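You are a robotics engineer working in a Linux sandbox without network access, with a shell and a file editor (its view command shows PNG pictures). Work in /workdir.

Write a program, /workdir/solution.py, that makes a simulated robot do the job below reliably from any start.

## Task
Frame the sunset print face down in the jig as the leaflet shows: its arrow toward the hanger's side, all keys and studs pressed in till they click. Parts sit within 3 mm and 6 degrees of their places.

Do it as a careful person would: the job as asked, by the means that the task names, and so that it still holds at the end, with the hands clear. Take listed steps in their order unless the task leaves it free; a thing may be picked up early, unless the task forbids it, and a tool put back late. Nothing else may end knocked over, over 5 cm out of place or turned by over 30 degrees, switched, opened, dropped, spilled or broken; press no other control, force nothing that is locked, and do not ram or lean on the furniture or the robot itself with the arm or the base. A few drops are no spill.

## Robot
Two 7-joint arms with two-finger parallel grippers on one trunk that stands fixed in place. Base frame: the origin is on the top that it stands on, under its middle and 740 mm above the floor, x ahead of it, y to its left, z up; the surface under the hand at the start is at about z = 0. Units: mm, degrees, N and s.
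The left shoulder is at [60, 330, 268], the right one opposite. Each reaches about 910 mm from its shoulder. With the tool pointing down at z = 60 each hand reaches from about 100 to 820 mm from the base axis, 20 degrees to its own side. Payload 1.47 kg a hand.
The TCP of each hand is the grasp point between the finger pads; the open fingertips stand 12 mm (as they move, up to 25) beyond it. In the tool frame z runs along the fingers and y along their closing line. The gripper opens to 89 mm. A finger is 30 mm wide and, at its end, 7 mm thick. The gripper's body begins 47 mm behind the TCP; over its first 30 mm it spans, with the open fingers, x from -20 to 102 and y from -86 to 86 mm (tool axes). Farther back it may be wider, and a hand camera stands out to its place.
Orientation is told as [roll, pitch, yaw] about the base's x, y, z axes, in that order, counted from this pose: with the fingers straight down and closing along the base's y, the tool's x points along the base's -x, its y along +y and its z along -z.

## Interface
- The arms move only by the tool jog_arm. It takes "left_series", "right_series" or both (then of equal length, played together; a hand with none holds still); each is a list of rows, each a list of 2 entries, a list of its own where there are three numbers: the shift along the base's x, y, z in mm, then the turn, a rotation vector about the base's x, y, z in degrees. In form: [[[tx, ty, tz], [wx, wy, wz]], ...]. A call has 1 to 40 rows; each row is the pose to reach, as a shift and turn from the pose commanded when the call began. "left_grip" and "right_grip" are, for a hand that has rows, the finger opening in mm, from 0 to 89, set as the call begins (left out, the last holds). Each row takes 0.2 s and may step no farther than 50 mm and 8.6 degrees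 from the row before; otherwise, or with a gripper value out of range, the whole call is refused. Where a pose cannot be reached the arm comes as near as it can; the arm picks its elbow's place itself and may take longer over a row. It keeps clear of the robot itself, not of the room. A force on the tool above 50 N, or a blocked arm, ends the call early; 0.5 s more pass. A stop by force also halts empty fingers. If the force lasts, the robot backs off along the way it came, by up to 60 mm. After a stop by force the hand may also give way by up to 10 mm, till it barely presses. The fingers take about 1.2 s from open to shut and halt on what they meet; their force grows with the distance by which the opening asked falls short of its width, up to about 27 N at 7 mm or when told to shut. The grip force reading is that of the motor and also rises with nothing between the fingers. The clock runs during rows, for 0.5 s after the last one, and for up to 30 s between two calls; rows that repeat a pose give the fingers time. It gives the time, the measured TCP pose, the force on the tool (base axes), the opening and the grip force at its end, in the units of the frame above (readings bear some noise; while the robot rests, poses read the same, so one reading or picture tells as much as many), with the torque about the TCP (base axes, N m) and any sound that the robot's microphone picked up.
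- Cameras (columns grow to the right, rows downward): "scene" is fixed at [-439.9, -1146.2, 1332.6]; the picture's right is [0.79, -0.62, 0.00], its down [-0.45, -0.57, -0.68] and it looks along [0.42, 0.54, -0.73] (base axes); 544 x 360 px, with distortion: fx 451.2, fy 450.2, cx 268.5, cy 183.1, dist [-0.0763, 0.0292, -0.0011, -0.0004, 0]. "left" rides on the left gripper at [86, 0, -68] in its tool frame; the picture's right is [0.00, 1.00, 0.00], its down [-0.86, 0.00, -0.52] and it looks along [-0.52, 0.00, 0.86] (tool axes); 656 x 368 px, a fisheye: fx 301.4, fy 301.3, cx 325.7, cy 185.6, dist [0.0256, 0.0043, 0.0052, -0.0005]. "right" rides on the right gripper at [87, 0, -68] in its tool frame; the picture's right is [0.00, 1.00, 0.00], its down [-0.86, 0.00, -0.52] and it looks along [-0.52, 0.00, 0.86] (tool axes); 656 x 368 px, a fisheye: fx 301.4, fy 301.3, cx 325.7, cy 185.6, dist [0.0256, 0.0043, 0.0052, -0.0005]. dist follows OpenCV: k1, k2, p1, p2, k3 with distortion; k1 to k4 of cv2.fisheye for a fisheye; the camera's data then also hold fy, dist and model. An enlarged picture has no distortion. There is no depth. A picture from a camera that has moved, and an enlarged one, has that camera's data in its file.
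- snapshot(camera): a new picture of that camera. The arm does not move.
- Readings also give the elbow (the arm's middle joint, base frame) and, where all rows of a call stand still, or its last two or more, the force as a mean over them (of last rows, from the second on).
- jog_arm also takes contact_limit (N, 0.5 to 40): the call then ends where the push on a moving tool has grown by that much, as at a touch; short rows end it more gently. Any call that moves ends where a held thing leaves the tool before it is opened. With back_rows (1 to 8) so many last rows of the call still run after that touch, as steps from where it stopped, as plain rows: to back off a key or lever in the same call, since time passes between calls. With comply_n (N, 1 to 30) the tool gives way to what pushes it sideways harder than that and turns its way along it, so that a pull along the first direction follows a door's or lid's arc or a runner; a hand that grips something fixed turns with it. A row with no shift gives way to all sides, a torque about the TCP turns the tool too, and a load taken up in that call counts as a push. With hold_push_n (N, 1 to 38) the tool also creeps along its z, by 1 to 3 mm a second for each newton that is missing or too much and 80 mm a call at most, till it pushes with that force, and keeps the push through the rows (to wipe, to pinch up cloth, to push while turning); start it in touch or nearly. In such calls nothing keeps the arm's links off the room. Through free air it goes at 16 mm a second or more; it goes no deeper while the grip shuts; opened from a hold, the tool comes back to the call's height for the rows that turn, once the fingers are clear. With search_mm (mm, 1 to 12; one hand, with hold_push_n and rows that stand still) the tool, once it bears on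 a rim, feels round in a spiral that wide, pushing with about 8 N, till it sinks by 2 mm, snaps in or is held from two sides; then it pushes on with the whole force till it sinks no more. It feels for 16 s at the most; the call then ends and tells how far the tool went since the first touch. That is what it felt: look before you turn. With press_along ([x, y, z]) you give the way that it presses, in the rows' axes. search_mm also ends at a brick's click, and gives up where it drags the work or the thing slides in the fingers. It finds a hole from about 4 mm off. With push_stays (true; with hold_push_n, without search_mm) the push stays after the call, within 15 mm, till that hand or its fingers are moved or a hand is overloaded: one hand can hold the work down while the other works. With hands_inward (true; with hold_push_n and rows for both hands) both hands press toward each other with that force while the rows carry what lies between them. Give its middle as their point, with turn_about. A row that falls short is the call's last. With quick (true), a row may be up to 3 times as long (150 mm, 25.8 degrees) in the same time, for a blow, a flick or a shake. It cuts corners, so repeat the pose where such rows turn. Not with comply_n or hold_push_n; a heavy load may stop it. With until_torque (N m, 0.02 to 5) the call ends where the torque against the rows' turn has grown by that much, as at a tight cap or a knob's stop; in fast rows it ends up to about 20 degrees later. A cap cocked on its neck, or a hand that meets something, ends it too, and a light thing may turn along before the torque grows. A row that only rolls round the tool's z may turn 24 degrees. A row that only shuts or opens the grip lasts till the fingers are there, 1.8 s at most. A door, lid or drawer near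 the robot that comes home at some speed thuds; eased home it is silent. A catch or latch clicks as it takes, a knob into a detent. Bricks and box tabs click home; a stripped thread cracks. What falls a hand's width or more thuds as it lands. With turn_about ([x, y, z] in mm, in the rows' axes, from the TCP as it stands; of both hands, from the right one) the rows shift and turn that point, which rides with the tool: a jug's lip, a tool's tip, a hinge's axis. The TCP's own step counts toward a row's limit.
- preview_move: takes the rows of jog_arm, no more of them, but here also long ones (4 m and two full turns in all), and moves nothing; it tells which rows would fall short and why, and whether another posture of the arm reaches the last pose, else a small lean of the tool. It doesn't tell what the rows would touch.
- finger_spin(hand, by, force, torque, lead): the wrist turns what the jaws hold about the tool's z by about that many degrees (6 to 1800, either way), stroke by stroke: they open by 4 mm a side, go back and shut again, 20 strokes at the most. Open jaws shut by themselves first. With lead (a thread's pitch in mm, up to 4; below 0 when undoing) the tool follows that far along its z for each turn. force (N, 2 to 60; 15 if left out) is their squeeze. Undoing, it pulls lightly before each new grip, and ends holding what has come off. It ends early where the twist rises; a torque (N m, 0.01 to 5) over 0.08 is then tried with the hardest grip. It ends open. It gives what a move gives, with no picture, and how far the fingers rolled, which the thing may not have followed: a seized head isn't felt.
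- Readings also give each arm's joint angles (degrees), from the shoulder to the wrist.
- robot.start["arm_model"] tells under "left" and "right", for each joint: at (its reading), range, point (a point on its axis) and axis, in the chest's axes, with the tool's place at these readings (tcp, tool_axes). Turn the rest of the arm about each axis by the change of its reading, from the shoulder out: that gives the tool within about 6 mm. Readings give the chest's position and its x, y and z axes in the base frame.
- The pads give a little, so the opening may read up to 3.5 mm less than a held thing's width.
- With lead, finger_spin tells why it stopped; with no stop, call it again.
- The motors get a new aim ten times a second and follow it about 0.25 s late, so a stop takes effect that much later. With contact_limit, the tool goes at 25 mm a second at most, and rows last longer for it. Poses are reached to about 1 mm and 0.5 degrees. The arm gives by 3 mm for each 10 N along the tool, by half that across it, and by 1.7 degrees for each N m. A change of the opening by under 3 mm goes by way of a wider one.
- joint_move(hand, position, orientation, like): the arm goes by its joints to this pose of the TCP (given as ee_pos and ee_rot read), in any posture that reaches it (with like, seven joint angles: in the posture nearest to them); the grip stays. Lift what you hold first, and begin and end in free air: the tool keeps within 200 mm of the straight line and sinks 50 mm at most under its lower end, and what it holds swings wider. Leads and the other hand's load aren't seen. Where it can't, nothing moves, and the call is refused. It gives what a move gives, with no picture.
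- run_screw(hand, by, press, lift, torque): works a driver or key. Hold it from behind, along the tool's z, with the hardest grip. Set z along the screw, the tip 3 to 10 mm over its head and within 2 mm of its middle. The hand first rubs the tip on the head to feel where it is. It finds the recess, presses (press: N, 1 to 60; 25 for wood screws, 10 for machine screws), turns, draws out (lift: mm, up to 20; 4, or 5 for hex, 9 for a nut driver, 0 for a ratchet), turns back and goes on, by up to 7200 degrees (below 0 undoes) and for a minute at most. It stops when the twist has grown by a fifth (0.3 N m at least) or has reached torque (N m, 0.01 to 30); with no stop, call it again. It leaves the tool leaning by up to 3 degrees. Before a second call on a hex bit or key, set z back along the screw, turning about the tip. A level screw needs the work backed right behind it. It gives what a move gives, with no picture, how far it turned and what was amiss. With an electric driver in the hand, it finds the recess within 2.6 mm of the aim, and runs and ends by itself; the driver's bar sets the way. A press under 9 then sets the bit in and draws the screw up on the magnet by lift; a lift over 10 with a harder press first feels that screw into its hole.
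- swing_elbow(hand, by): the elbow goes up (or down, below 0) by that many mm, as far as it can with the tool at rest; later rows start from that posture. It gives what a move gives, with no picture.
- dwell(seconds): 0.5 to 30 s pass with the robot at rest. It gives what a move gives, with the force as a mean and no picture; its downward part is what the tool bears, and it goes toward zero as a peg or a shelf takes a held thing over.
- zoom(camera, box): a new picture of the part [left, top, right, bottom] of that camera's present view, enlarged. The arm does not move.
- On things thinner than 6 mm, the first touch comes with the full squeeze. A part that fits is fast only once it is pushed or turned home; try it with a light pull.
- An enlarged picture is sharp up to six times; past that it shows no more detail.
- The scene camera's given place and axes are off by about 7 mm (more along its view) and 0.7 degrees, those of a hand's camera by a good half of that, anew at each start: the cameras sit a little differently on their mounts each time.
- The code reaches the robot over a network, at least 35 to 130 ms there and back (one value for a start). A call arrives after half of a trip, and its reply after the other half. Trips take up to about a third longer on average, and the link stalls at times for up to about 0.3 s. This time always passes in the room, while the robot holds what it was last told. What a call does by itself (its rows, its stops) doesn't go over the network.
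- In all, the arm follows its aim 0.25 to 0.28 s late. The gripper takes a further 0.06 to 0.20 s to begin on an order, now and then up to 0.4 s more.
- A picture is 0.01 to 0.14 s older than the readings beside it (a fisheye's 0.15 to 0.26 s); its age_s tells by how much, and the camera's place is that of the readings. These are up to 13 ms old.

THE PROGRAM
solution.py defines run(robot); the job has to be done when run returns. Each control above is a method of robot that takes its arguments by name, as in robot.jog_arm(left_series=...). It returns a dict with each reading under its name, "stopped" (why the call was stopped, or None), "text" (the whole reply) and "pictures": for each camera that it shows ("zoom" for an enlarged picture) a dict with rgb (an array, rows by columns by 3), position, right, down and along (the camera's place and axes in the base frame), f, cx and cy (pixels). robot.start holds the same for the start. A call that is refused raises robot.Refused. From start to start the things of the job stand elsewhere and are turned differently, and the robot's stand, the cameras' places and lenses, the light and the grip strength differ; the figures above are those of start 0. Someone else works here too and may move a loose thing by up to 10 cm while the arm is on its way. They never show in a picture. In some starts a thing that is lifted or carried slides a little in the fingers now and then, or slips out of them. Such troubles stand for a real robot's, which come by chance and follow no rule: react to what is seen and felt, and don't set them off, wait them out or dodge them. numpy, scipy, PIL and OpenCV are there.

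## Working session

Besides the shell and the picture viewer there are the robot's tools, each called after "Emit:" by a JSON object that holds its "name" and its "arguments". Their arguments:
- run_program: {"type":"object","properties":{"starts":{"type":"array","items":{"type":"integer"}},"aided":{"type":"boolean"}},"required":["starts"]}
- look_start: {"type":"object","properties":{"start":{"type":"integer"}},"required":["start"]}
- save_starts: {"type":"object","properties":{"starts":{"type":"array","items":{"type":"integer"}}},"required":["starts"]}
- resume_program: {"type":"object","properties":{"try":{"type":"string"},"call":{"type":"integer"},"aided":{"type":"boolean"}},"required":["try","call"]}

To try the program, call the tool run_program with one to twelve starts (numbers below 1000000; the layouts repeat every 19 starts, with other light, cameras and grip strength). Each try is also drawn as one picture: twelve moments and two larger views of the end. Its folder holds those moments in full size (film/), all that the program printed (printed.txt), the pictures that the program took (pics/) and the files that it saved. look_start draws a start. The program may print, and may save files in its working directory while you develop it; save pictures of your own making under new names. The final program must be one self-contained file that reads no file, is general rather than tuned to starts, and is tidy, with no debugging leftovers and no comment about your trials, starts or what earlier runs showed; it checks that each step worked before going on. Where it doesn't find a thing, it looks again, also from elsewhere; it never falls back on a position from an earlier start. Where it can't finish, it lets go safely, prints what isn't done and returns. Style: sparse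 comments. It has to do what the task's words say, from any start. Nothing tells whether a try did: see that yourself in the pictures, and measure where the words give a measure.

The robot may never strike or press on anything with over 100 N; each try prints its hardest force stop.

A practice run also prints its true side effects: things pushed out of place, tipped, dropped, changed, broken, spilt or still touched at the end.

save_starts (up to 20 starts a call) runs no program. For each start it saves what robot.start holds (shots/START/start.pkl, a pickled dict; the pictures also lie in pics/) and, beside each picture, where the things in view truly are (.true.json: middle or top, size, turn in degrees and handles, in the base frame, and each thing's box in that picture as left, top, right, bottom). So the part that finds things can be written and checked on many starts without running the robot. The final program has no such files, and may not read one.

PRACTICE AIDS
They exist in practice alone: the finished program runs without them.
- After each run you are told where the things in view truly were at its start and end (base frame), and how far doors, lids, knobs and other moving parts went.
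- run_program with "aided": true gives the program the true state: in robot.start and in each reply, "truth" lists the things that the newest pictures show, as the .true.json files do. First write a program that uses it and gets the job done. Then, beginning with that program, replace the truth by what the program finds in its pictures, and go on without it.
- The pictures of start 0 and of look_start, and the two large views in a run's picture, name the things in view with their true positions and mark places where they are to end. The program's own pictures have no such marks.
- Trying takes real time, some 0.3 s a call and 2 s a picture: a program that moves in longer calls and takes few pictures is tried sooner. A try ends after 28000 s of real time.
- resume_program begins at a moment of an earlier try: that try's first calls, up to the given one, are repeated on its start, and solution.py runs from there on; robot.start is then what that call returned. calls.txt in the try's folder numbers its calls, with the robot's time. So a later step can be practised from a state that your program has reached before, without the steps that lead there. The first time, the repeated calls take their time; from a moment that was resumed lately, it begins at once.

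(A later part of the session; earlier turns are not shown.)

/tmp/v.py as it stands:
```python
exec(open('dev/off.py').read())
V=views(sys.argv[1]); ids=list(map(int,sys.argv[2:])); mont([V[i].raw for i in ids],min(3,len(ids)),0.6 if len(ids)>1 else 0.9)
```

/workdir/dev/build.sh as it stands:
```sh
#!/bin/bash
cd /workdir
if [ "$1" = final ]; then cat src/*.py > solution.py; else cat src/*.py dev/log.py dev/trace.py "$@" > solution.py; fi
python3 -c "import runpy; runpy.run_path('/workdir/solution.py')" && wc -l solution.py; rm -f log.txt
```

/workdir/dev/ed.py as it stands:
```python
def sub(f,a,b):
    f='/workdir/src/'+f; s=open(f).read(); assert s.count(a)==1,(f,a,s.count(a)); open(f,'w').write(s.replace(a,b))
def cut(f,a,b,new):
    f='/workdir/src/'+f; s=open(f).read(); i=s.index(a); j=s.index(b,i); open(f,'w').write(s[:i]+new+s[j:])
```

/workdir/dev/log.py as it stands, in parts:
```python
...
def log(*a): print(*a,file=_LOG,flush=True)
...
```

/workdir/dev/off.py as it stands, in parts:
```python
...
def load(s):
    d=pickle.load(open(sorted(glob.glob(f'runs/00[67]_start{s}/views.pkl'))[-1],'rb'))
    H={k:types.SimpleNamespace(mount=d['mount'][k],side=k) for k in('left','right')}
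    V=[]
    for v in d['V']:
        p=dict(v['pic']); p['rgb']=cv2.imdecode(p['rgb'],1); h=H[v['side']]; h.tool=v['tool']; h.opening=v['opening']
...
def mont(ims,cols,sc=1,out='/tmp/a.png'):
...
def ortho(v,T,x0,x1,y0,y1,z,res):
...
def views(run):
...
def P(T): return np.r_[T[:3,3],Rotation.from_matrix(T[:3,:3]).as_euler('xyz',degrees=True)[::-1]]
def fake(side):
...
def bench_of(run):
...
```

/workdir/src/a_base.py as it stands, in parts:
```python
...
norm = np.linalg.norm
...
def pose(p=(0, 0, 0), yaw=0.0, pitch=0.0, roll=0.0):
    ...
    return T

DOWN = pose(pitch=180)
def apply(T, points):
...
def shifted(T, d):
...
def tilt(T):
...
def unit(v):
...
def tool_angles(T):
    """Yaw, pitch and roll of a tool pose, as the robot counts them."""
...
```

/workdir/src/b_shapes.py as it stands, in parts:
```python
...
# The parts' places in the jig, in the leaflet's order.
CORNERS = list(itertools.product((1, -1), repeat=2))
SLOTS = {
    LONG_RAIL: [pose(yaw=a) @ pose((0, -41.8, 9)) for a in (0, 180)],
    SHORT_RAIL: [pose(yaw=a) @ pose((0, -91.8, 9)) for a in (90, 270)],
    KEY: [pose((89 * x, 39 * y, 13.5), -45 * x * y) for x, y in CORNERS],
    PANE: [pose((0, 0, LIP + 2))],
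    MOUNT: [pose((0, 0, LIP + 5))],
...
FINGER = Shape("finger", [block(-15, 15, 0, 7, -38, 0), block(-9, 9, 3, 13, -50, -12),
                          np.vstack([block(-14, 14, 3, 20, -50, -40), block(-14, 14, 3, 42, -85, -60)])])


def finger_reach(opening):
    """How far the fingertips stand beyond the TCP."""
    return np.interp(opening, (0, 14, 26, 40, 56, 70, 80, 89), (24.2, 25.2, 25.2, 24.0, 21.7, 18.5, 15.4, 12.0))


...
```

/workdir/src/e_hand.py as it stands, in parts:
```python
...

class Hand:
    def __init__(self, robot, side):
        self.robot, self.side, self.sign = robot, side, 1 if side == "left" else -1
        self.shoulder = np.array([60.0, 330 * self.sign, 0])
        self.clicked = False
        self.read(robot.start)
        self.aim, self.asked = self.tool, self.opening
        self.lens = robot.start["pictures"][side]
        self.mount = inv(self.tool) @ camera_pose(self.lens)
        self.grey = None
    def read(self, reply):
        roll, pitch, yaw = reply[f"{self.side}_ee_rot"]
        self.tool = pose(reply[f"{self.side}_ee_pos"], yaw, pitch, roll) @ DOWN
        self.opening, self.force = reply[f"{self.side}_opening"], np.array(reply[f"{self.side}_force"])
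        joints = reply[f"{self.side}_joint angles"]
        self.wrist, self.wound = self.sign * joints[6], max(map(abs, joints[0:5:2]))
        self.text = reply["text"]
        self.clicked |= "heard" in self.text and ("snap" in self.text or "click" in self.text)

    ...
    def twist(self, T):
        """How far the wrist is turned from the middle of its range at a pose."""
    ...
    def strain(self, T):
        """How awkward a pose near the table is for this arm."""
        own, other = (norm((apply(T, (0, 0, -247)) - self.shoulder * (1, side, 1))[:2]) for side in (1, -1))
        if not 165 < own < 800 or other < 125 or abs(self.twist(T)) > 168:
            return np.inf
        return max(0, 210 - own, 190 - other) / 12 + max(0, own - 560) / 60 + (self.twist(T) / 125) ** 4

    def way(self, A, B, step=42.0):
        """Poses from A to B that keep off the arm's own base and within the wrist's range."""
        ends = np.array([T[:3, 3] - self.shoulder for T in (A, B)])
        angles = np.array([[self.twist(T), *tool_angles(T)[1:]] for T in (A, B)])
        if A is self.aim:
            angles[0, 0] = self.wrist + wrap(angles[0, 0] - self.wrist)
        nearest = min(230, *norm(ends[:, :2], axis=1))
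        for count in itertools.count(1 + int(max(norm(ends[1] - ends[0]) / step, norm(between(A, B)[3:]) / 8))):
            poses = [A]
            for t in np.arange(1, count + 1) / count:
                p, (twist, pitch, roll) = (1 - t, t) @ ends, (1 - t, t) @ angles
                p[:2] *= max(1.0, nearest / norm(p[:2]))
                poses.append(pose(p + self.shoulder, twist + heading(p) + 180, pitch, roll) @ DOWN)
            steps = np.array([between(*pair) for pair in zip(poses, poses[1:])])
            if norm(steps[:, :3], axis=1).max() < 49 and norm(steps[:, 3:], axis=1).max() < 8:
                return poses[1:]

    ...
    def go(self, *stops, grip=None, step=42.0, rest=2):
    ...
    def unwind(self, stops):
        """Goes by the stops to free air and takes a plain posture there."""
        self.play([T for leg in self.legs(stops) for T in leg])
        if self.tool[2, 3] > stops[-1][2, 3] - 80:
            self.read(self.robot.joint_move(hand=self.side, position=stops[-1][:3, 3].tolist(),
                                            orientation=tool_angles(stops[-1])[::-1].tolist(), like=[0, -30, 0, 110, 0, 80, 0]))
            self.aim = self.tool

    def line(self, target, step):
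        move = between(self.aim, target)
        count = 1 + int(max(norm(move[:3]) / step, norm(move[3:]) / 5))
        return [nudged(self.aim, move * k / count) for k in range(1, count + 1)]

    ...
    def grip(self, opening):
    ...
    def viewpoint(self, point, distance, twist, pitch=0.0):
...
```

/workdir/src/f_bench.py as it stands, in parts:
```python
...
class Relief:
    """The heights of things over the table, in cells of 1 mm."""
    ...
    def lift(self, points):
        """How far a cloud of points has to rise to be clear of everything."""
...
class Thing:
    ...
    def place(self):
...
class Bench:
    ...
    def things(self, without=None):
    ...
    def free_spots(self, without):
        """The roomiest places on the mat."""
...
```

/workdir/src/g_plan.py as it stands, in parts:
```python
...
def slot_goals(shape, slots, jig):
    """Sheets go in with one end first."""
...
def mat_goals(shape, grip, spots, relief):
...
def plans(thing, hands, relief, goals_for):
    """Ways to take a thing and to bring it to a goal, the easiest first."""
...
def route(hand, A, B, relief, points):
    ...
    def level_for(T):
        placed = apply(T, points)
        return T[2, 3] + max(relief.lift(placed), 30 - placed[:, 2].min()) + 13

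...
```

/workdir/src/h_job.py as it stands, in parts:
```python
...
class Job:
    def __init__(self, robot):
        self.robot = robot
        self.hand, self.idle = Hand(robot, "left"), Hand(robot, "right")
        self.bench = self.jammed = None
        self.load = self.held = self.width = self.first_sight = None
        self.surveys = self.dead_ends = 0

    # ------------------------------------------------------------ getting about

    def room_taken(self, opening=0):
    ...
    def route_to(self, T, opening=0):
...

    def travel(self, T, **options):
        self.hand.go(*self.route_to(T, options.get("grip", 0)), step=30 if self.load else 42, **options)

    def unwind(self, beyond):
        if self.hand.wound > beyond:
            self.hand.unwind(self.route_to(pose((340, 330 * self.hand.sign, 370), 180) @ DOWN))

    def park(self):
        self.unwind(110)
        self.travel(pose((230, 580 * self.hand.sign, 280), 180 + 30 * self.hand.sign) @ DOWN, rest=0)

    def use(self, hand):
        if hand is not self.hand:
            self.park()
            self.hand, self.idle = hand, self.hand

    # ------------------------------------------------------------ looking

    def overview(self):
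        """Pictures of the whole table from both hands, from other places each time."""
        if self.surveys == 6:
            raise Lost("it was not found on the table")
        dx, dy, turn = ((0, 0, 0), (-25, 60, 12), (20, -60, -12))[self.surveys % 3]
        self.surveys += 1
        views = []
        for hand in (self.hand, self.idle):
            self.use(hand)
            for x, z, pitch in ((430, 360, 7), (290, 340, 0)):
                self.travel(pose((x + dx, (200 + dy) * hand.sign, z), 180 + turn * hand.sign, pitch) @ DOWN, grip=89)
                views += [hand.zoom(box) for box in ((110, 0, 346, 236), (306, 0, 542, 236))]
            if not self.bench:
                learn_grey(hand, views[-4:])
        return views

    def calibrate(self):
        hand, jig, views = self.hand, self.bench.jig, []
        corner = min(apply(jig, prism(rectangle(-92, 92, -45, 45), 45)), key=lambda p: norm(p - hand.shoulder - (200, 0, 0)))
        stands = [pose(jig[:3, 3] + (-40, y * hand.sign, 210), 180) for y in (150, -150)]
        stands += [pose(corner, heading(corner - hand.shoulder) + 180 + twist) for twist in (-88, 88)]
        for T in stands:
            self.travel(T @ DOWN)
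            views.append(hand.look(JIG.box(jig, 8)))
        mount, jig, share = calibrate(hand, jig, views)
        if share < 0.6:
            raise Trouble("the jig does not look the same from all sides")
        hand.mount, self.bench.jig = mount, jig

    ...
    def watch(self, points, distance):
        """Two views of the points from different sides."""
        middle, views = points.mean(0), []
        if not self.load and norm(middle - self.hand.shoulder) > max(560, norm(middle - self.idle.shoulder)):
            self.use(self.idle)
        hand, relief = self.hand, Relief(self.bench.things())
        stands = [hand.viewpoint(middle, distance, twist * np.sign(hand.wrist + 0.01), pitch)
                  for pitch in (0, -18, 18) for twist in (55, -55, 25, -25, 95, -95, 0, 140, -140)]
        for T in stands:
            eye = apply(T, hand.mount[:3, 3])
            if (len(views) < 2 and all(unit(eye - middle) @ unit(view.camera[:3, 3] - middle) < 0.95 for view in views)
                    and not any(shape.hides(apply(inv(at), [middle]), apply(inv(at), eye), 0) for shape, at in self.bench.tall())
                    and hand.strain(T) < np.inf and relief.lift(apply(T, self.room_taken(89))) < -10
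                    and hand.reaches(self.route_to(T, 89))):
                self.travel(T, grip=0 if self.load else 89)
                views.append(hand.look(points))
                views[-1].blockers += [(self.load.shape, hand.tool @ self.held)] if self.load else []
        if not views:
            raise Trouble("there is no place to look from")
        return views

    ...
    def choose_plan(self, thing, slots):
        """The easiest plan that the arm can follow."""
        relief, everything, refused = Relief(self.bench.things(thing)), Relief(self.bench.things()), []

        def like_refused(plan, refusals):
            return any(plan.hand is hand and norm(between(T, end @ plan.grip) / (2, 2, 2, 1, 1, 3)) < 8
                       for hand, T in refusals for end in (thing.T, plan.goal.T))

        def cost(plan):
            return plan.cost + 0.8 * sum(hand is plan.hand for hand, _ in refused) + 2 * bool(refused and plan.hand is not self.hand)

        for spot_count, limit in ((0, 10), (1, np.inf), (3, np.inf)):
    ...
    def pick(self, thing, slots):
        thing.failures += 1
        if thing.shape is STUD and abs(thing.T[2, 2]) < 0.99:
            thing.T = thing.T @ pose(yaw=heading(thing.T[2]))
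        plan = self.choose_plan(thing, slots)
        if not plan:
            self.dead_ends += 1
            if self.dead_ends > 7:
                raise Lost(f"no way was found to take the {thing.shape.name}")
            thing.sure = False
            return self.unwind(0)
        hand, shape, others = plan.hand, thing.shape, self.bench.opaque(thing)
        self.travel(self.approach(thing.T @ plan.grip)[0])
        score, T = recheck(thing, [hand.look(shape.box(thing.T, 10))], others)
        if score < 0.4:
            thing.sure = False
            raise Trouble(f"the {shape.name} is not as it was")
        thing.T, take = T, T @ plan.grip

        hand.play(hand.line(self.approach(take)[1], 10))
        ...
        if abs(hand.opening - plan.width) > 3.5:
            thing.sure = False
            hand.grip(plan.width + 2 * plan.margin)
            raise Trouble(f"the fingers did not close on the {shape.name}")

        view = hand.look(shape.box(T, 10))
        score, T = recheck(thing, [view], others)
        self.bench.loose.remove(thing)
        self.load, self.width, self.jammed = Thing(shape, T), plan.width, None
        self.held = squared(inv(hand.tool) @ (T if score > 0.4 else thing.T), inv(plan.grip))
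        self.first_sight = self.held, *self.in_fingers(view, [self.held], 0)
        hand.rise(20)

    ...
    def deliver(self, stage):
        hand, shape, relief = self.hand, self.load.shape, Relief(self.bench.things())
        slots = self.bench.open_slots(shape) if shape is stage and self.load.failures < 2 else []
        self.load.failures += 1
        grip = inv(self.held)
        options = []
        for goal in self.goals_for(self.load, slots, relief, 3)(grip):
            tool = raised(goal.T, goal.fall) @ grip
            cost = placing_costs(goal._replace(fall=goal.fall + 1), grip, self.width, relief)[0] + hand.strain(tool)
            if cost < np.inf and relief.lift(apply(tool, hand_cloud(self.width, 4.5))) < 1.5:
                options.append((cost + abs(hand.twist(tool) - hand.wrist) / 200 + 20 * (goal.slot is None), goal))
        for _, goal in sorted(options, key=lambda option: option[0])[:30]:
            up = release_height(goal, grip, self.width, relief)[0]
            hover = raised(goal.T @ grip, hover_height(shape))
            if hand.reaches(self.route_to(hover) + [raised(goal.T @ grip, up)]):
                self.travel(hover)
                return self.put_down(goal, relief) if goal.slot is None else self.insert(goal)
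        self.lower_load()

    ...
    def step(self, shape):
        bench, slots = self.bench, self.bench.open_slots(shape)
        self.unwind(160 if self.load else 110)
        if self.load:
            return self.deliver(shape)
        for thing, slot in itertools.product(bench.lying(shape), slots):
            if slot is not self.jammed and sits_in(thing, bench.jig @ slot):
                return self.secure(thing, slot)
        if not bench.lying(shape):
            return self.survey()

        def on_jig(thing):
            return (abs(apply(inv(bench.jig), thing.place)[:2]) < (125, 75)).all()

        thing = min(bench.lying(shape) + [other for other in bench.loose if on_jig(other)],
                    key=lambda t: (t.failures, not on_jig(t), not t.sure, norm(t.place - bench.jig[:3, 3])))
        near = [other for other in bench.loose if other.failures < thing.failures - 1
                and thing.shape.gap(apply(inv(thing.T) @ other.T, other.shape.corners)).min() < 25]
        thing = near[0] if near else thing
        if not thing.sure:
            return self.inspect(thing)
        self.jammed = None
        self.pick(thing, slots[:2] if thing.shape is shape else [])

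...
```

```bash
cd /workdir && cat > dev/fk.py <<'E'
exec(open('dev/off.py').read())
import re,json
AM=pickle.load(open('shots/0/start.pkl','rb'))['arm_model']
def fk(side,q):
    m=AM[side]; T=np.eye(4); pts=[]; ax=[]
    for a,p,x,v in zip(m['at'],m['point'],m['axis'],q):
        pts.append(apply(T,p)+(0,0,268)); ax.append(T[:3,:3]@x)
        R=np.eye(4); R[:3,:3]=Rotation.from_rotvec(np.array(x)*(v-a),degrees=True).as_matrix(); T=T@pose(p)@R@pose(-np.array(p))
    return np.array(pts),np.array(ax),apply(T,m['tcp'])+(0,0,268)
def samples(pat):
    for f in sorted(glob.glob(f'runs/{pat}/log.txt')):
        for l in open(f):
            m=re.match(r'   #(\d+) t\d+ ([lr]) .*-> (\[.*?\]) (\[.*?\]) .* J(\[.*?\])(.*)',l)
            if m:
                p,r,q=map(json.loads,m.group(3,4,5))
                yield f.split('/')[1],int(m[1]),{'l':'left','r':'right'}[m[2]],pose(p,*r[::-1])@DOWN,q,m[6]
E
cat > /tmp/t4.py <<'E'
exec(open('dev/fk.py').read())
seen=set()
for run,n,side,T,q,tail in samples('017_*'):
    h=fake(side); pts,ax,tcp=fk(side,q); W=pts[4]-h.shoulder
    bad='meet' in tail
    if (q[3]>168 or pts[3][2]<380 or q[5]<15) and T[2,3]<90 and (bad or T[2,3]<52):
        k=(run,side,round(T[0,3]/25),round(T[1,3]/25),round(tool_angles(T)[1]/9),bad)
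        if k in seen: continue
        seen.add(k)
        print(run[9:],n,side[0],'BAD' if bad else 'ok ',T[:3,3].round(),'tw',round(h.twist(T)),'lean',round(tool_angles(T)[1]),'own',round(norm((apply(T,(0,0,-247))-h.shoulder)[:2])),'W',round(norm(W[:2])),round(W[2]),'Ez',round(pts[3][2]),q)
E
python3 /tmp/t4.py
```

```text
101 60 r ok  [ 152. -168.   39.] tw 27 lean -8 own 199 W 143 287 Ez 540 [112, -32, -34, 179, -59, 54, 40]
101 109 l ok  [176. 145.  41.] tw -32 lean 0 own 219 W 143 288 Ez 551 [65, -28, -11, 179, -10, 29, -26]
101 266 l ok  [304. 232.  41.] tw -7 lean 0 own 264 W 190 289 Ez 564 [13, -16, 11, 170, 7, 26, -12]
101 369 l ok  [304. 367.  35.] tw 81 lean -9 own 256 W 180 282 Ez 562 [5, -17, -22, 172, 6, 27, 69]
101 451 l ok  [215. 388.  35.] tw -111 lean 9 own 183 W 139 277 Ez 342 [14, -77, -81, 180, -72, 75, -78]
101 696 r ok  [ 232. -294.   38.] tw 18 lean -9 own 213 W 142 293 Ez 536 [35, -34, -31, 179, -29, 44, 3]
102 328 l ok  [304. 368.  35.] tw 81 lean -9 own 255 W 180 283 Ez 564 [-12, -16, 0, 172, 19, 28, 60]
102 405 l ok  [215. 388.  35.] tw -110 lean 9 own 183 W 134 277 Ez 379 [12, -70, -77, 181, -68, 69, -81]
103 279 r ok  [ 225. -323.   51.] tw -29 lean -9 own 200 W 128 308 Ez 519 [-15, -42, 21, 181, 24, 50, 9]
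103 280 r BAD [ 225. -323.   47.] tw -29 lean -9 own 199 W 129 304 Ez 521 [-16, -41, 24, 181, 26, 48, 8]
103 492 l ok  [303. 368.  36.] tw 81 lean -9 own 255 W 180 283 Ez 564 [-16, -16, 4, 172, 21, 28, 59]
103 575 l ok  [215. 388.  36.] tw -110 lean 9 own 183 W 134 278 Ez 364 [12, -73, -78, 181, -69, 71, -80]
103 771 l ok  [ 319. -147.   40.] tw 16 lean 30 own 425 W 356 214 Ez 507 [91, 27, -24, 136, 14, -8, 12]
103 789 r ok  [ 335. -162.   41.] tw 105 lean 39 own 391 W 344 224 Ez 251 [104, -92, -97, 139, -59, 77, -79]
104 186 r ok  [127. -79.  40.] tw -138 lean 0 own 261 W 185 287 Ez 564 [75, -16, 0, 171, 0, 25, 138]
104 222 r ok  [ 131. -124.   39.] tw 45 lean 0 own 219 W 148 289 Ez 550 [85, -28, -22, 178, -21, 29, -32]
104 295 r ok  [ 266. -311.   45.] tw -57 lean 0 own 208 W 132 290 Ez 544 [9, -32, -7, 181, -7, 32, 62]
104 322 r ok  [ 275. -156.   37.] tw 51 lean 54 own 217 W 142 196 Ez 424 [83, -54, -112, 176, -14, 9, -103]
104 611 l ok  [112. 114.  36.] tw 20 lean 0 own 221 W 149 283 Ez 552 [60, -26, 25, 178, 23, 27, 6]
104 720 r ok  [  78. -227.   39.] tw 11 lean -18 own 179 W 131 294 Ez 387 [125, -70, -68, 181, -58, 84, 32]
106 229 r ok  [106. -62.  33.] tw -47 lean 0 own 272 W 196 280 Ez 565 [70, -12, 11, 169, 6, 23, 43]
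106 341 l ok  [303. 368.  36.] tw 81 lean -9 own 255 W 185 276 Ez 538 [36, -28, -64, 171, -34, 31, 96]
106 408 l ok  [214. 388.  36.] tw -110 lean 9 own 182 W 134 277 Ez 358 [12, -74, -79, 181, -70, 72, -80]
107 92 r ok  [ 193. -344.   46.] tw 112 lean 18 own 177 W 133 282 Ez 296 [14, -86, -82, 181, -64, 86, -93]
107 260 r ok  [ 117. -160.   51.] tw 47 lean -9 own 208 W 135 303 Ez 525 [61, -39, 26, 180, 15, 44, -50]
107 525 r ok  [ 290. -328.   46.] tw -28 lean 0 own 230 W 153 291 Ez 554 [-8, -26, 12, 177, 10, 29, 22]
113 246 r ok  [ 242. -330.   32.] tw -33 lean -9 own 217 W 143 287 Ez 550 [8, -28, -16, 179, -7, 36, 33]
113 306 r ok  [ 163. -261.   50.] tw 121 lean 54 own 286 W 256 209 Ez 266 [76, -88, -103, 156, -48, 96, -104]
113 494 l ok  [317. 312.  35.] tw -86 lean -9 own 263 W 190 284 Ez 565 [6, -14, 2, 170, -19, 26, -66]
113 497 l ok  [316. 313.  35.] tw -86 lean -9 own 262 W 190 284 Ez 565 [6, -14, 2, 170, -19, 26, -66]
95 260 r BAD [ 179. -298.   81.] tw -51 lean -18 own 182 W 114 338 Ez 464 [-19, -58, 23, 181, 29, 75, 14]
95 276 r ok  [  33. -203.   51.] tw 25 lean -18 own 202 W 133 309 Ez 517 [93, -42, 26, 180, 14, 57, -27]
95 314 r BAD [ 195. -421.   74.] tw 57 lean -9 own 186 W 123 321 Ez 443 [127, 61, -136, 181, 34, 62, -72]
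96 74 r ok  [121. -70.  33.] tw 29 lean 0 own 268 W 196 282 Ez 563 [53, -14, 29, 169, 17, 24, -41]
96 290 r BAD [ 176. -273.   62.] tw -46 lean -18 own 191 W 123 321 Ez 497 [-5, -49, 23, 181, 29, 66, 12]
96 313 r ok  [ 174. -272.   41.] tw -48 lean -18 own 189 W 133 286 Ez 433 [49, -60, -66, 181, -48, 67, 63]
96 545 r ok  [ 177. -328.   48.] tw 2 lean -18 own 193 W 129 305 Ez 494 [27, -48, -40, 181, -32, 64, 20]
96 580 r ok  [ 232. -397.   36.] tw 18 lean -9 own 222 W 158 290 Ez 525 [18, -36, -51, 176, -44, 48, 14]
97 229 r ok  [ 181. -122.   41.] tw 71 lean 0 own 241 W 164 286 Ez 560 [53, -21, 9, 175, 7, 26, -76]
97 307 l ok  [ 122. -238.   50.] tw -45 lean 63 own 444 W 398 102 Ez 195 [175, -101, -110, 120, -83, 18, -30]
97 346 l ok  [ 122. -240.   48.] tw -44 lean 54 own 453 W 410 135 Ez 181 [176, -105, -103, 120, -94, 34, -20]
97 361 l ok  [301. -73.  46.] tw 14 lean 39 own 321 W 265 204 Ez 504 [-64, -31, 125, 154, -15, -31, 44]
97 412 l ok  [304. 262.  35.] tw -74 lean -9 own 267 W 195 287 Ez 565 [16, -14, 4, 169, -16, 29, -56]
97 475 l ok  [215. 262.  35.] tw -66 lean -9 own 189 W 143 290 Ez 408 [77, -65, -70, 179, -72, 74, -13]
97 562 r ok  [ 376. -298.   47.] tw 25 lean 0 own 317 W 282 296 Ez 258 [89, -93, -84, 152, -87, 96, 30]
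97 600 r ok  [ 181. -355.   39.] tw 11 lean -18 own 198 W 131 298 Ez 521 [12, -40, -31, 181, -26, 56, 10]
97 635 r ok  [ 240. -401.   38.] tw -4 lean 0 own 195 W 148 286 Ez 434 [22, -59, -70, 178, -69, 59, 45]
99 219 r ok  [  97. -136.   51.] tw 83 lean 0 own 198 W 130 298 Ez 515 [100, -42, -35, 181, -35, 41, -62]
99 298 r ok  [ 147. -126.   50.] tw -63 lean 54 own 220 W 185 252 Ez 564 [151, -7, -40, 171, -66, 64, 166]
99 313 r ok  [278. 111.  39.] tw -64 lean -21 own 536 W 476 267 Ez 365 [175, -68, -105, 109, -50, 68, 90]
99 550 r ok  [ 275. -206.   46.] tw -1 lean 0 own 248 W 173 294 Ez 560 [26, -21, 6, 173, 4, 28, -1]
99 574 r ok  [ 323. -299.   46.] tw 26 lean 0 own 266 W 189 293 Ez 564 [11, -17, -5, 170, -3, 27, -23]
99 601 r ok  [ 229. -363.   38.] tw -19 lean -9 own 211 W 137 294 Ez 544 [-9, -32, -7, 180, -2, 40, 17]
```

```bash
cd /workdir && awk '/#284 /,/#304 /' runs/017_start97/log.txt | grep preview | sed -E 's/hand would fall short//; s/no clear posture reaches the last pose from here/NO/' | cut -c1-170; cat > /tmp/t3.py <<'E'
exec(open('dev/off.py').read())
b=bench_of(sys.argv[1]); hands=[fake('right'),fake('left')]
th=min(b.loose,key=lambda t:norm(t.place[:2]-eval(sys.argv[2]))); order=list(SLOTS); k=order.index(th.shape)
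b.loose=[t for t in b.loose if t is th or order.index(t.shape)>k]; b.fitted=[(s,T) for s in order[:k] for T in SLOTS[s]]
r=Relief(b.things(th)); g=slot_goals(th.shape,SLOTS[th.shape][:2],b.jig); sp=b.free_spots(th)[:1]
print(th.shape.name,P(th.T))
pl=plans(th,hands,r,lambda grip:g+mat_goals(th.shape,grip,sp,r)); seen=set()
for p in pl:
    A,B=th.T@p.grip,p.goal.T@p.grip; h=p.hand; key=(h.side,tuple(tool_angles(A).round()))
    if key in seen or len(seen)>int(sys.argv[3]): continue
    seen.add(key)
    print(f'c{p.cost:.1f}',p.hand.side[0],'w',p.width,'pick',np.r_[p.hand.twist(A),tool_angles(A)].round(),[round(norm((apply(A,(0,0,-247))-h.shoulder*(1,s,1))[:2])) for s in(1,-1)],'place',np.r_[p.hand.twist(B),tool_angles(B)[1:2]].round(),'mat' if p.goal.slot is None else '')
E
OMP_NUM_THREADS=1 python3 /tmp/t3.py 017_start97 109,-258 22
```

```text
   #286 preview left : row 9, 10, 11 (row 9: the arm would meet the other arm; short by 42.0 mm and 7.0 degrees; NO)
   #289 preview right : row 7, 8, 9 (row 7: the arm would meet the robot's body; short by 12.0 mm and 0.0 degrees; NO)
   #291 preview right : row 8, 9, 10, 11 (row 8: the arm would meet the robot's body; short by 48.0 mm and 23.0 degrees; another posture of the arm reaches the last pose)
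   #294 preview left : row 9, 10, 11 (row 9: the arm would meet the robot's body; short by 11.0 mm and 2.0 degrees; NO; it does with the tool turned 
   #296 preview left : row 9, 10, 11 (row 9: the arm would meet the robot's body; short by 11.0 mm and 2.0 degrees; another posture of the arm reaches the last pose)
   #298 preview left : row 13, 14, 15 (row 13: the arm would meet the robot's body; short by 6.0 mm and 0.0 degrees; another posture of the arm reaches the last pose)
   #300 preview left : row 13, 14 (row 13: the arm would meet the robot's body; short by 5.0 mm and 0.0 degrees; another posture of the arm reaches the last pose)
   #302 preview every row is in reach
   #303 preview every row is in reach
key [ 108.54 -257.43    6.4    51.36    0.      0.  ]
c14.7 l w 12.6 pick [ 136. -129.   -9.   -0.] [559, 130] place [-19.  -9.] 
c16.0 r w 12.6 pick [  -5. -129.  -18.   -0.] [168, 533] place [ 83. -18.] 
c16.5 r w 12.6 pick [  -4. -129.  -27.   -0.] [209, 508] place [ 83. -27.] 
c16.7 l w 12.6 pick [ 136. -129.  -18.   -0.] [533, 168] place [-101.  -18.] 
c18.6 l w 12.6 pick [ 136. -129.  -27.   -0.] [508, 209] place [-100.  -27.] 
c23.9 l w 12.6 pick [-45.  51.  45.   0.] [469, 279] place [-20.  45.] 
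c28.1 l w 12.6 pick [-45.  51.  54.   0.] [455, 309] place [14. 39.] mat
c32.8 l w 12.6 pick [-45.  51.  63.   0.] [444, 333] place [-21.  63.] 
```

```bash
cd /workdir && python3 - <<'E'
exec(open('dev/ed.py').read())
H='e_hand.py'; J='h_job.py'; G='g_plan.py'
sub(H,'''        self.wrist, self.wound = self.sign * joints[6], max(map(abs, joints[0:5:2]))
''','''        self.wrist, self.elbow = self.sign * joints[6], reply[f"{self.side}_elbow"][2]
        self.askew = max(abs(joints[2] - PLAIN[2]), abs(joints[0]) - 60, abs(joints[4]) - 60)
''')
sub(H,'''class Hand:
''','''PLAIN = [40, -45, -35, 126, -25, 95, 25]  # a posture from which an arm can fold up close to its base


class Hand:
''')
cut(H,'''        own, other = (norm(''','''    def way(''','''        wrist = apply(T, WRIST)
        own, other = (norm((wrist - self.shoulder * (1, side, 1))[:2]) for side in (1, -1))
        stretch = np.hypot(own - 76, wrist[2] - 268)
        if own < 165 or stretch > 600 or other < 125 or abs(self.twist(T)) > 168:
            return np.inf
        return max(0, 215 - own, 185 - other) / 9 + max(0, stretch - 480) / 45 + (self.twist(T) / 125) ** 4

''')
sub('b_shapes.py','''def finger_reach(opening):''','''WRIST = (0, 0, -247)


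def finger_reach(opening):''')
sub('b_shapes.py','''-85, -60)])])


WRIST''','''-85, -60)])])
WRIST''')
sub(H,"like=[0, -30, 0, 110, 0, 80, 0]))","like=PLAIN))")
sub(H,'''    def line(self, target, step):''','''    def lift_elbow(self):
        if self.elbow < 420:
            self.read(self.robot.swing_elbow(hand=self.side, by=520 - self.elbow))

    def line(self, target, step):''')
sub(G,"return T[2, 3] + max(relief.lift(placed), 30 - placed[:, 2].min()) + 13","return T[2, 3] + max(relief.lift(placed), 30 - placed[:, 2].min(), 270 - apply(T, WRIST)[2]) + 13")
cut(J,'''    def travel(''','''    def use(''','''    def travel(self, T, **options):
        """A hand that leans far comes down only once its elbow is up."""
        stops, step = self.route_to(T, options.get("grip", 0)), 30 if self.load else 42
        if tilt(T @ DOWN) > 31:
            self.hand.go(*stops[:-1], step=step, rest=0)
            self.hand.lift_elbow()
            stops = [T]
        self.hand.go(*stops, step=step, **options)

    def unwind(self, beyond):
        if self.hand.askew > beyond:
            self.hand.unwind(self.route_to(pose((340, 330 * self.hand.sign, 370), 180) @ DOWN))

    def park(self):
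        self.unwind(45)
        self.travel(pose((230, 580 * self.hand.sign, 280), 180 + 30 * self.hand.sign) @ DOWN, rest=0)

''')
sub(J,"self.unwind(160 if self.load else 110)","self.unwind(105 if self.load else 65)")
sub(J,'''        for T in stands:
            self.travel(T @ DOWN)
''','''        for T in stands:
            out = (T[:3, 3] - hand.shoulder) * (1, 1, 0)
            self.travel(shifted(T, unit(out) * min(0, 610 - norm(out))) @ DOWN)
''')
cut(J,'''        middle, views = points.mean(0), []''','''            eye = apply(T, hand.mount''','''        middle, views, relief = points.mean(0), [], Relief(self.bench.things())

        def stands(hand):
            found = [hand.viewpoint(middle, distance, twist * np.sign(hand.wrist + 0.01), pitch)
                     for pitch in (0, -18, 18, -30) for twist in (55, -55, 25, -25, 95, -95, 0, 140, -140)]
            return sorted((T for T in found if hand.strain(T) < 3), key=lambda T: hand.strain(T) > 1.2)

        if not self.load and 2.5 * len(stands(self.hand)) < len(stands(self.idle)):
            self.use(self.idle)
        hand = self.hand
        for T in stands(hand):
''')
sub(J,'''                    and hand.strain(T) < np.inf and relief.lift(apply(T, self.room_taken(89))) < -10
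                    and hand.reaches''','''                    and relief.lift(apply(T, self.room_taken(89))) < -10 and hand.reaches''')
sub(J,"Relief(self.bench.things()), []\n","Relief(self.bench.things()), self.failed[:]\n")
sub(J,'''                self.use(hand)
                hand.grip(plan''','''                self.use(hand)
                if norm((apply(take, WRIST) - hand.shoulder)[:2]) < 212:
                    self.unwind(20)
                hand.grip(plan''')
sub(J,'''            thing.sure = False
            return self.unwind(0)
''','''            thing.sure, self.failed = False, []
            return self.unwind(10)
        self.failed.append((plan.hand, thing.T @ plan.grip))
''')
sub(J,"self.load, self.width, self.jammed = Thing(shape, T), plan.width, None","self.load, self.width, self.jammed, self.failed = Thing(shape, T), plan.width, None, []")
sub(J,"        self.surveys = self.dead_ends = 0\n","        self.surveys = self.dead_ends = 0\n        self.failed = []\n")
sub('b_shapes.py',"CORNERS = list(itertools.product((1, -1), repeat=2))","CORNERS = list(itertools.product((-1, 1), repeat=2))")
sub(J,'''                options.append((cost + abs(hand.twist(tool) - hand.wrist) / 200 + 20 * (goal.slot is None), goal))''','''                rank = next((k // 2 for k, slot in enumerate(slots) if slot is goal.slot), 8)
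                options.append((cost + abs(hand.twist(tool) - hand.wrist) / 200 + 2.5 * rank, goal))''')
E
dev/build.sh; grep -n -A45 'PICK <pane' runs/017_start113/log.txt | grep -vE ' n1 d|preview|zoom' | head -32 | sed -E 's/ [MJ]\[[^]]*\]//g' | cut -c1-220; grep -E '=review.*pane|PICK <pane' runs/017_start113/log.txt | cut -c1-130 | sed -n 2,16p
```

```text
1798 solution.py
482:PICK <pane [303. 314.9 18.9 -90. -0. 0. ] s1 f0>
486-=choose_plan -> Plan(c2.2 right w56.4 m8.0 tip[ 0. 0. -4.9] Goal([411.7 65.5 48.8 -90. -8. -0. ] slot) put[412. 64. 66. -90. 1. -0.])
487-   #376 t640 r n15 d[-147.6  158.1  -29.8]  -> [304.2,310.4,80.5] [0.1,8.9,-90.2] F[0.0,-0.7,-0.3] o72.7 g0.0 
489-=recheck <pane [303. 314.9 18.9 -90. -0. 0. ] s1 f1> [v55] -> [0.65 [303.31 314.79 18.86 -90. -0.03 0.03]]
490-   #378 t641 r n3 d[  0.3  -0.1 -25. ]  -> [302.7,311.3,54.7] [0.1,8.9,-90.2] F[-0.1,-0.3,1.1] o72.7 g0.1 
491-   #379 t643 r n7 d[  0.  -0. -20.] {'contact_limit': 4} -> [303.1,311.6,34.3] [0.1,8.9,-90.2] F[-0.7,-0.7,-0.7] o72.7 g0.0 
502-   #390 t653 r n2 d[0. 0. 0.]  -> [302.9,311.5,35.4] [0.1,8.9,-90.2] F[-0.4,0.1,-0.2] o56.2 g20.9 
504-=recheck <pane [303.3 314.8 18.9 -90. -0. 0. ] s1 f1> [v56] -> [0.64 [303.42 315.07 18.85 -90.06 -0.03 0.03]]
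505-=in_fingers v56 -> [[ 0.83 0.06 18.21 179.9 9.08 -180. ] 0.97]
506-   #392 t655 r n6 d[ 0.  0. 20.]  -> [303.3,311.2,55.3] [0.1,8.9,-90.2] F[1.0,-0.2,0.2] o56.2 g20.6 
508-   #394 t658 r n18 d[ 107.9 -247.2   26.4]  -> [405.6,81.7,84.4] [0.2,1.5,-89.9] F[0.6,-0.6,0.5] o0.1 g17.2 stopped in row 12 (right hand): the held thing left the tool; the commanded pose is now the measured one
509-!! step Slip a part slipped out of the fingers
510-RECOVER
511-   #395 t660 r n6 d[ 0.  0. 35.]  -> [403.0,83.7,119.6] [0.2,1.7,-89.6] F[-0.4,-1.5,-0.4] o0.1 g17.3 
512-LOOK_ROUND [405.7 82.4 59.4]
514-   #397 t664 r n12 d[-3.4 17.2 96.2] {'right_grip': 89.0} -> [400.1,100.5,215.5] [-0.2,0.2,-74.6] F[-0.4,-0.2,0.1] o88.8 g0.0 
517-   #400 t670 r n23 d[ 25.6 -19.1  -0. ]  -> [425.5,81.7,216.3] [0.0,0.1,175.2] F[0.1,0.1,0.1] o88.8 g0.0 
519-=fit jig [v57 v58] [ 0.19  0.94  0.02  0.03  0.   -0.02] 0.90
520-=recheck <stud [ 418.7 -239.9 23. 2. -0. -0. ] s1 f0> [v57] -> [0.66 [ 420.53 -242.75 23. 2. 0. -0. ]]
521-=recheck <stud [ 525.2 -240.2 14. -3.3 -0. -0. ] s1 f0> [v57] -> [0.63 [ 527.08 -242.59 14. -3.35 -0. -0. ]]
522-=review [v57 v58] -> [<pane [377. 161.4 42.8 0.2 0. -0. ] s1 f0> <stud [ 420.5 -242.7 23. 0.9 0. 0. ] s1 f0> <stud [ 527.1 -242.6 14. -0.4 -0. 0. ] s1 f0>]
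523:PICK <pane [377. 161.4 42.8 0.2 0. -0. ] s1 f0>
527-=choose_plan -> Plan(c2.3 right w56.4 m8.0 tip[ 0. 0. -3.] Goal([411.7 63.4 48.8 90. -8. 0. ] slot) put[412. 61. 67. -90. 8. -0.])
528-   #405 t685 r n13 d[ -48.2   79.7 -109.3]  -> [377.0,161.5,106.8] [-0.1,0.4,-179.7] F[-0.7,-0.6,-0.8] o71.9 g0.1 
530-=recheck <pane [377. 161.4 42.8 0.2 0. -0. ] s1 f1> [v59] -> [0.29 [376.26 160.65 42.85 -0.47 0.01 -0.03]]
531-!! pick Trouble the pane is not as it was
532-RECOVER
533-   #407 t687 r n6 d[ 0.  0. 35.]  -> [377.6,160.8,141.1] [-0.1,0.4,-179.7] F[0.5,-0.3,-0.8] o71.9 g0.0 
534-LOOK_ROUND [377.2 161.5 81.8]
535-   #408 t692 r n23 d[-147.  -741.5  138.5]  -> [230.9,-579.8,281.4] [0.1,0.2,150.4] F[-0.6,-0.3,-0.1] o71.9 g0.0 
537-   #410 t700 l n27 d[ 150.9 -442.6  -60.6] {'left_grip': 89.0} -> [382.7,137.5,217.8] [0.0,0.4,97.0] F[0.6,-0.1,-0.9] o88.6 g0.1 
540-   #413 t705 l n23 d[17.7 35.9  0. ]  -> [400.6,173.0,219.1] [0.1,0.2,-152.8] F[-0.6,-0.3,-0.7] o88.6 g0.0 
PICK <pane [303. 314.9 18.9 -90. -0. 0. ] s1 f0>
=review [v57 v58] -> [<pane [377. 161.4 42.8 0.2 0. -0. ] s1 f0> <stud [ 420.5 -242.7 23. 0.9 0. 0. ] s1 f0> <stud [ 527.1 -242.6 
PICK <pane [377. 161.4 42.8 0.2 0. -0. ] s1 f0>
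=review [v60 v61] -> [<pane [333.2 -74.3 26.6 90.3 -2.3 -25.7] s0 f0>]
=review [v62 v63] -> [<pane [148.2 -23.1 5. 85.1 -4.4 -13.6] s0 f0>]
=review [v66 v67] -> [<pane [274.6 -38.8 11. 90. 0. -0. ] s1 f0>]
PICK <pane [274.6 -38.8 11. 90. 0. -0. ] s1 f0>
=review [v73 v74] -> [<pane [324.6 17.3 14.4 90. -0.1 -9.2] s0 f0>]
=review [v77 v78] -> [<pane [376.1 -32.6 42.9 0.2 0. -0. ] s1 f0>]
=review [v79 v80] -> [<pane [317.9 317.9 18.9 -90.1 -0. 0. ] s1 f0>]
PICK <pane [317.9 317.9 18.9 -90.1 -0. 0. ] s1 f0>
=review [v82 v83] -> [<pane [271.3 268.6 10.2 89.2 -1.9 -14.2] s0 f0>]
=review [v84 v85] -> [<pane [318.7 317.4 12.6 -89.9 1.3 -4.9] s0 f0>]
=review [v88 v89] -> [<pane [274.2 335.2 17.3 90. 0. -14.3] s0 f0>]
=review [v92 v93] -> [<pane [268.4 317.6 9.9 89.6 -0.5 0.6] s1 f0>]
```

```bash
cd /workdir && python3 /tmp/v.py 017_start113 57 58 59 60 61 55
```

```text
(no output)
```

View /tmp/a.png

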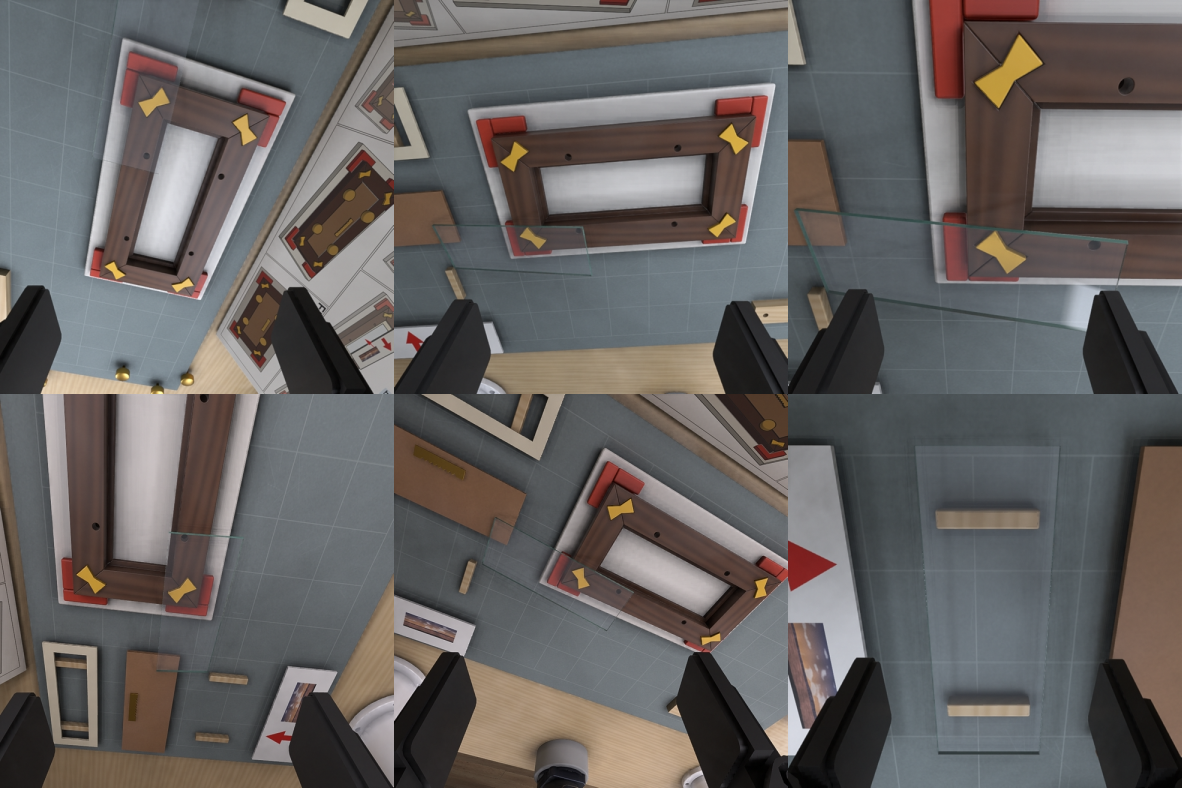

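```bash
cd /workdir && cat > /tmp/t5.py <<'E'
exec(open('dev/off.py').read())
b=bench_of('017_start113'); V=views('017_start113')
print(P(b.mat))
ims=[]
for i in (4,5,6,7,0,2):
    im=ortho(V[i],b.mat@pose(yaw=-90),-370,370,-195,195,9,1.6); ims.append(im)
m=np.median(np.array([ims[0],ims[1],ims[2],ims[3]]),axis=0)
W=np.hstack([ims[2][:,:450],ims[3][:,450:]]); W2=np.hstack([ims[0][:,:450],ims[1][:,450:]]); W[:250]=W2[:250]; W[:,800:]=ims[5][:,800:]
g=np.float32(W).mean(2); g-=cv2.medianBlur(np.uint8(g),9)
from scipy.signal import find_peaks
for ax,f in ((0,lambda k:-(k/1.6-370)),(1,lambda k:195-k/1.6)):
    p=np.clip(g,-3,3).mean(ax); print(ax,[round(f(k),1) for k in find_peaks(p,height=0.7,distance=10)[0]])
mont([W],1)
E
OMP_NUM_THREADS=1 python3 /tmp/t5.py
```

```text
[346.66  64.51  -0.02  -0.12  -0.02  -0.02]
0 [np.float64(366.9), np.float64(353.1), np.float64(330.0), np.float64(304.4), np.float64(279.4), np.float64(228.8), np.float64(177.5), np.float64(126.9), np.float64(89.4), np.float64(76.9), np.float64(26.9), np.float64(-23.8), np.float64(-38.1), np.float64(-74.4), np.float64(-124.4), np.float64(-175.0), np.float64(-225.0), np.float64(-266.9), np.float64(-273.8)]
1 [np.float64(191.9), np.float64(185.6), np.float64(175.0), np.float64(151.2), np.float64(138.8), np.float64(105.0), np.float64(96.2), np.float64(46.2), np.float64(1.9), np.float64(-6.9), np.float64(-16.2), np.float64(-49.4), np.float64(-71.9), np.float64(-99.4), np.float64(-113.8), np.float64(-123.1), np.float64(-136.2), np.float64(-150.0), np.float64(-164.4), np.float64(-173.1), np.float64(-185.6)]
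```

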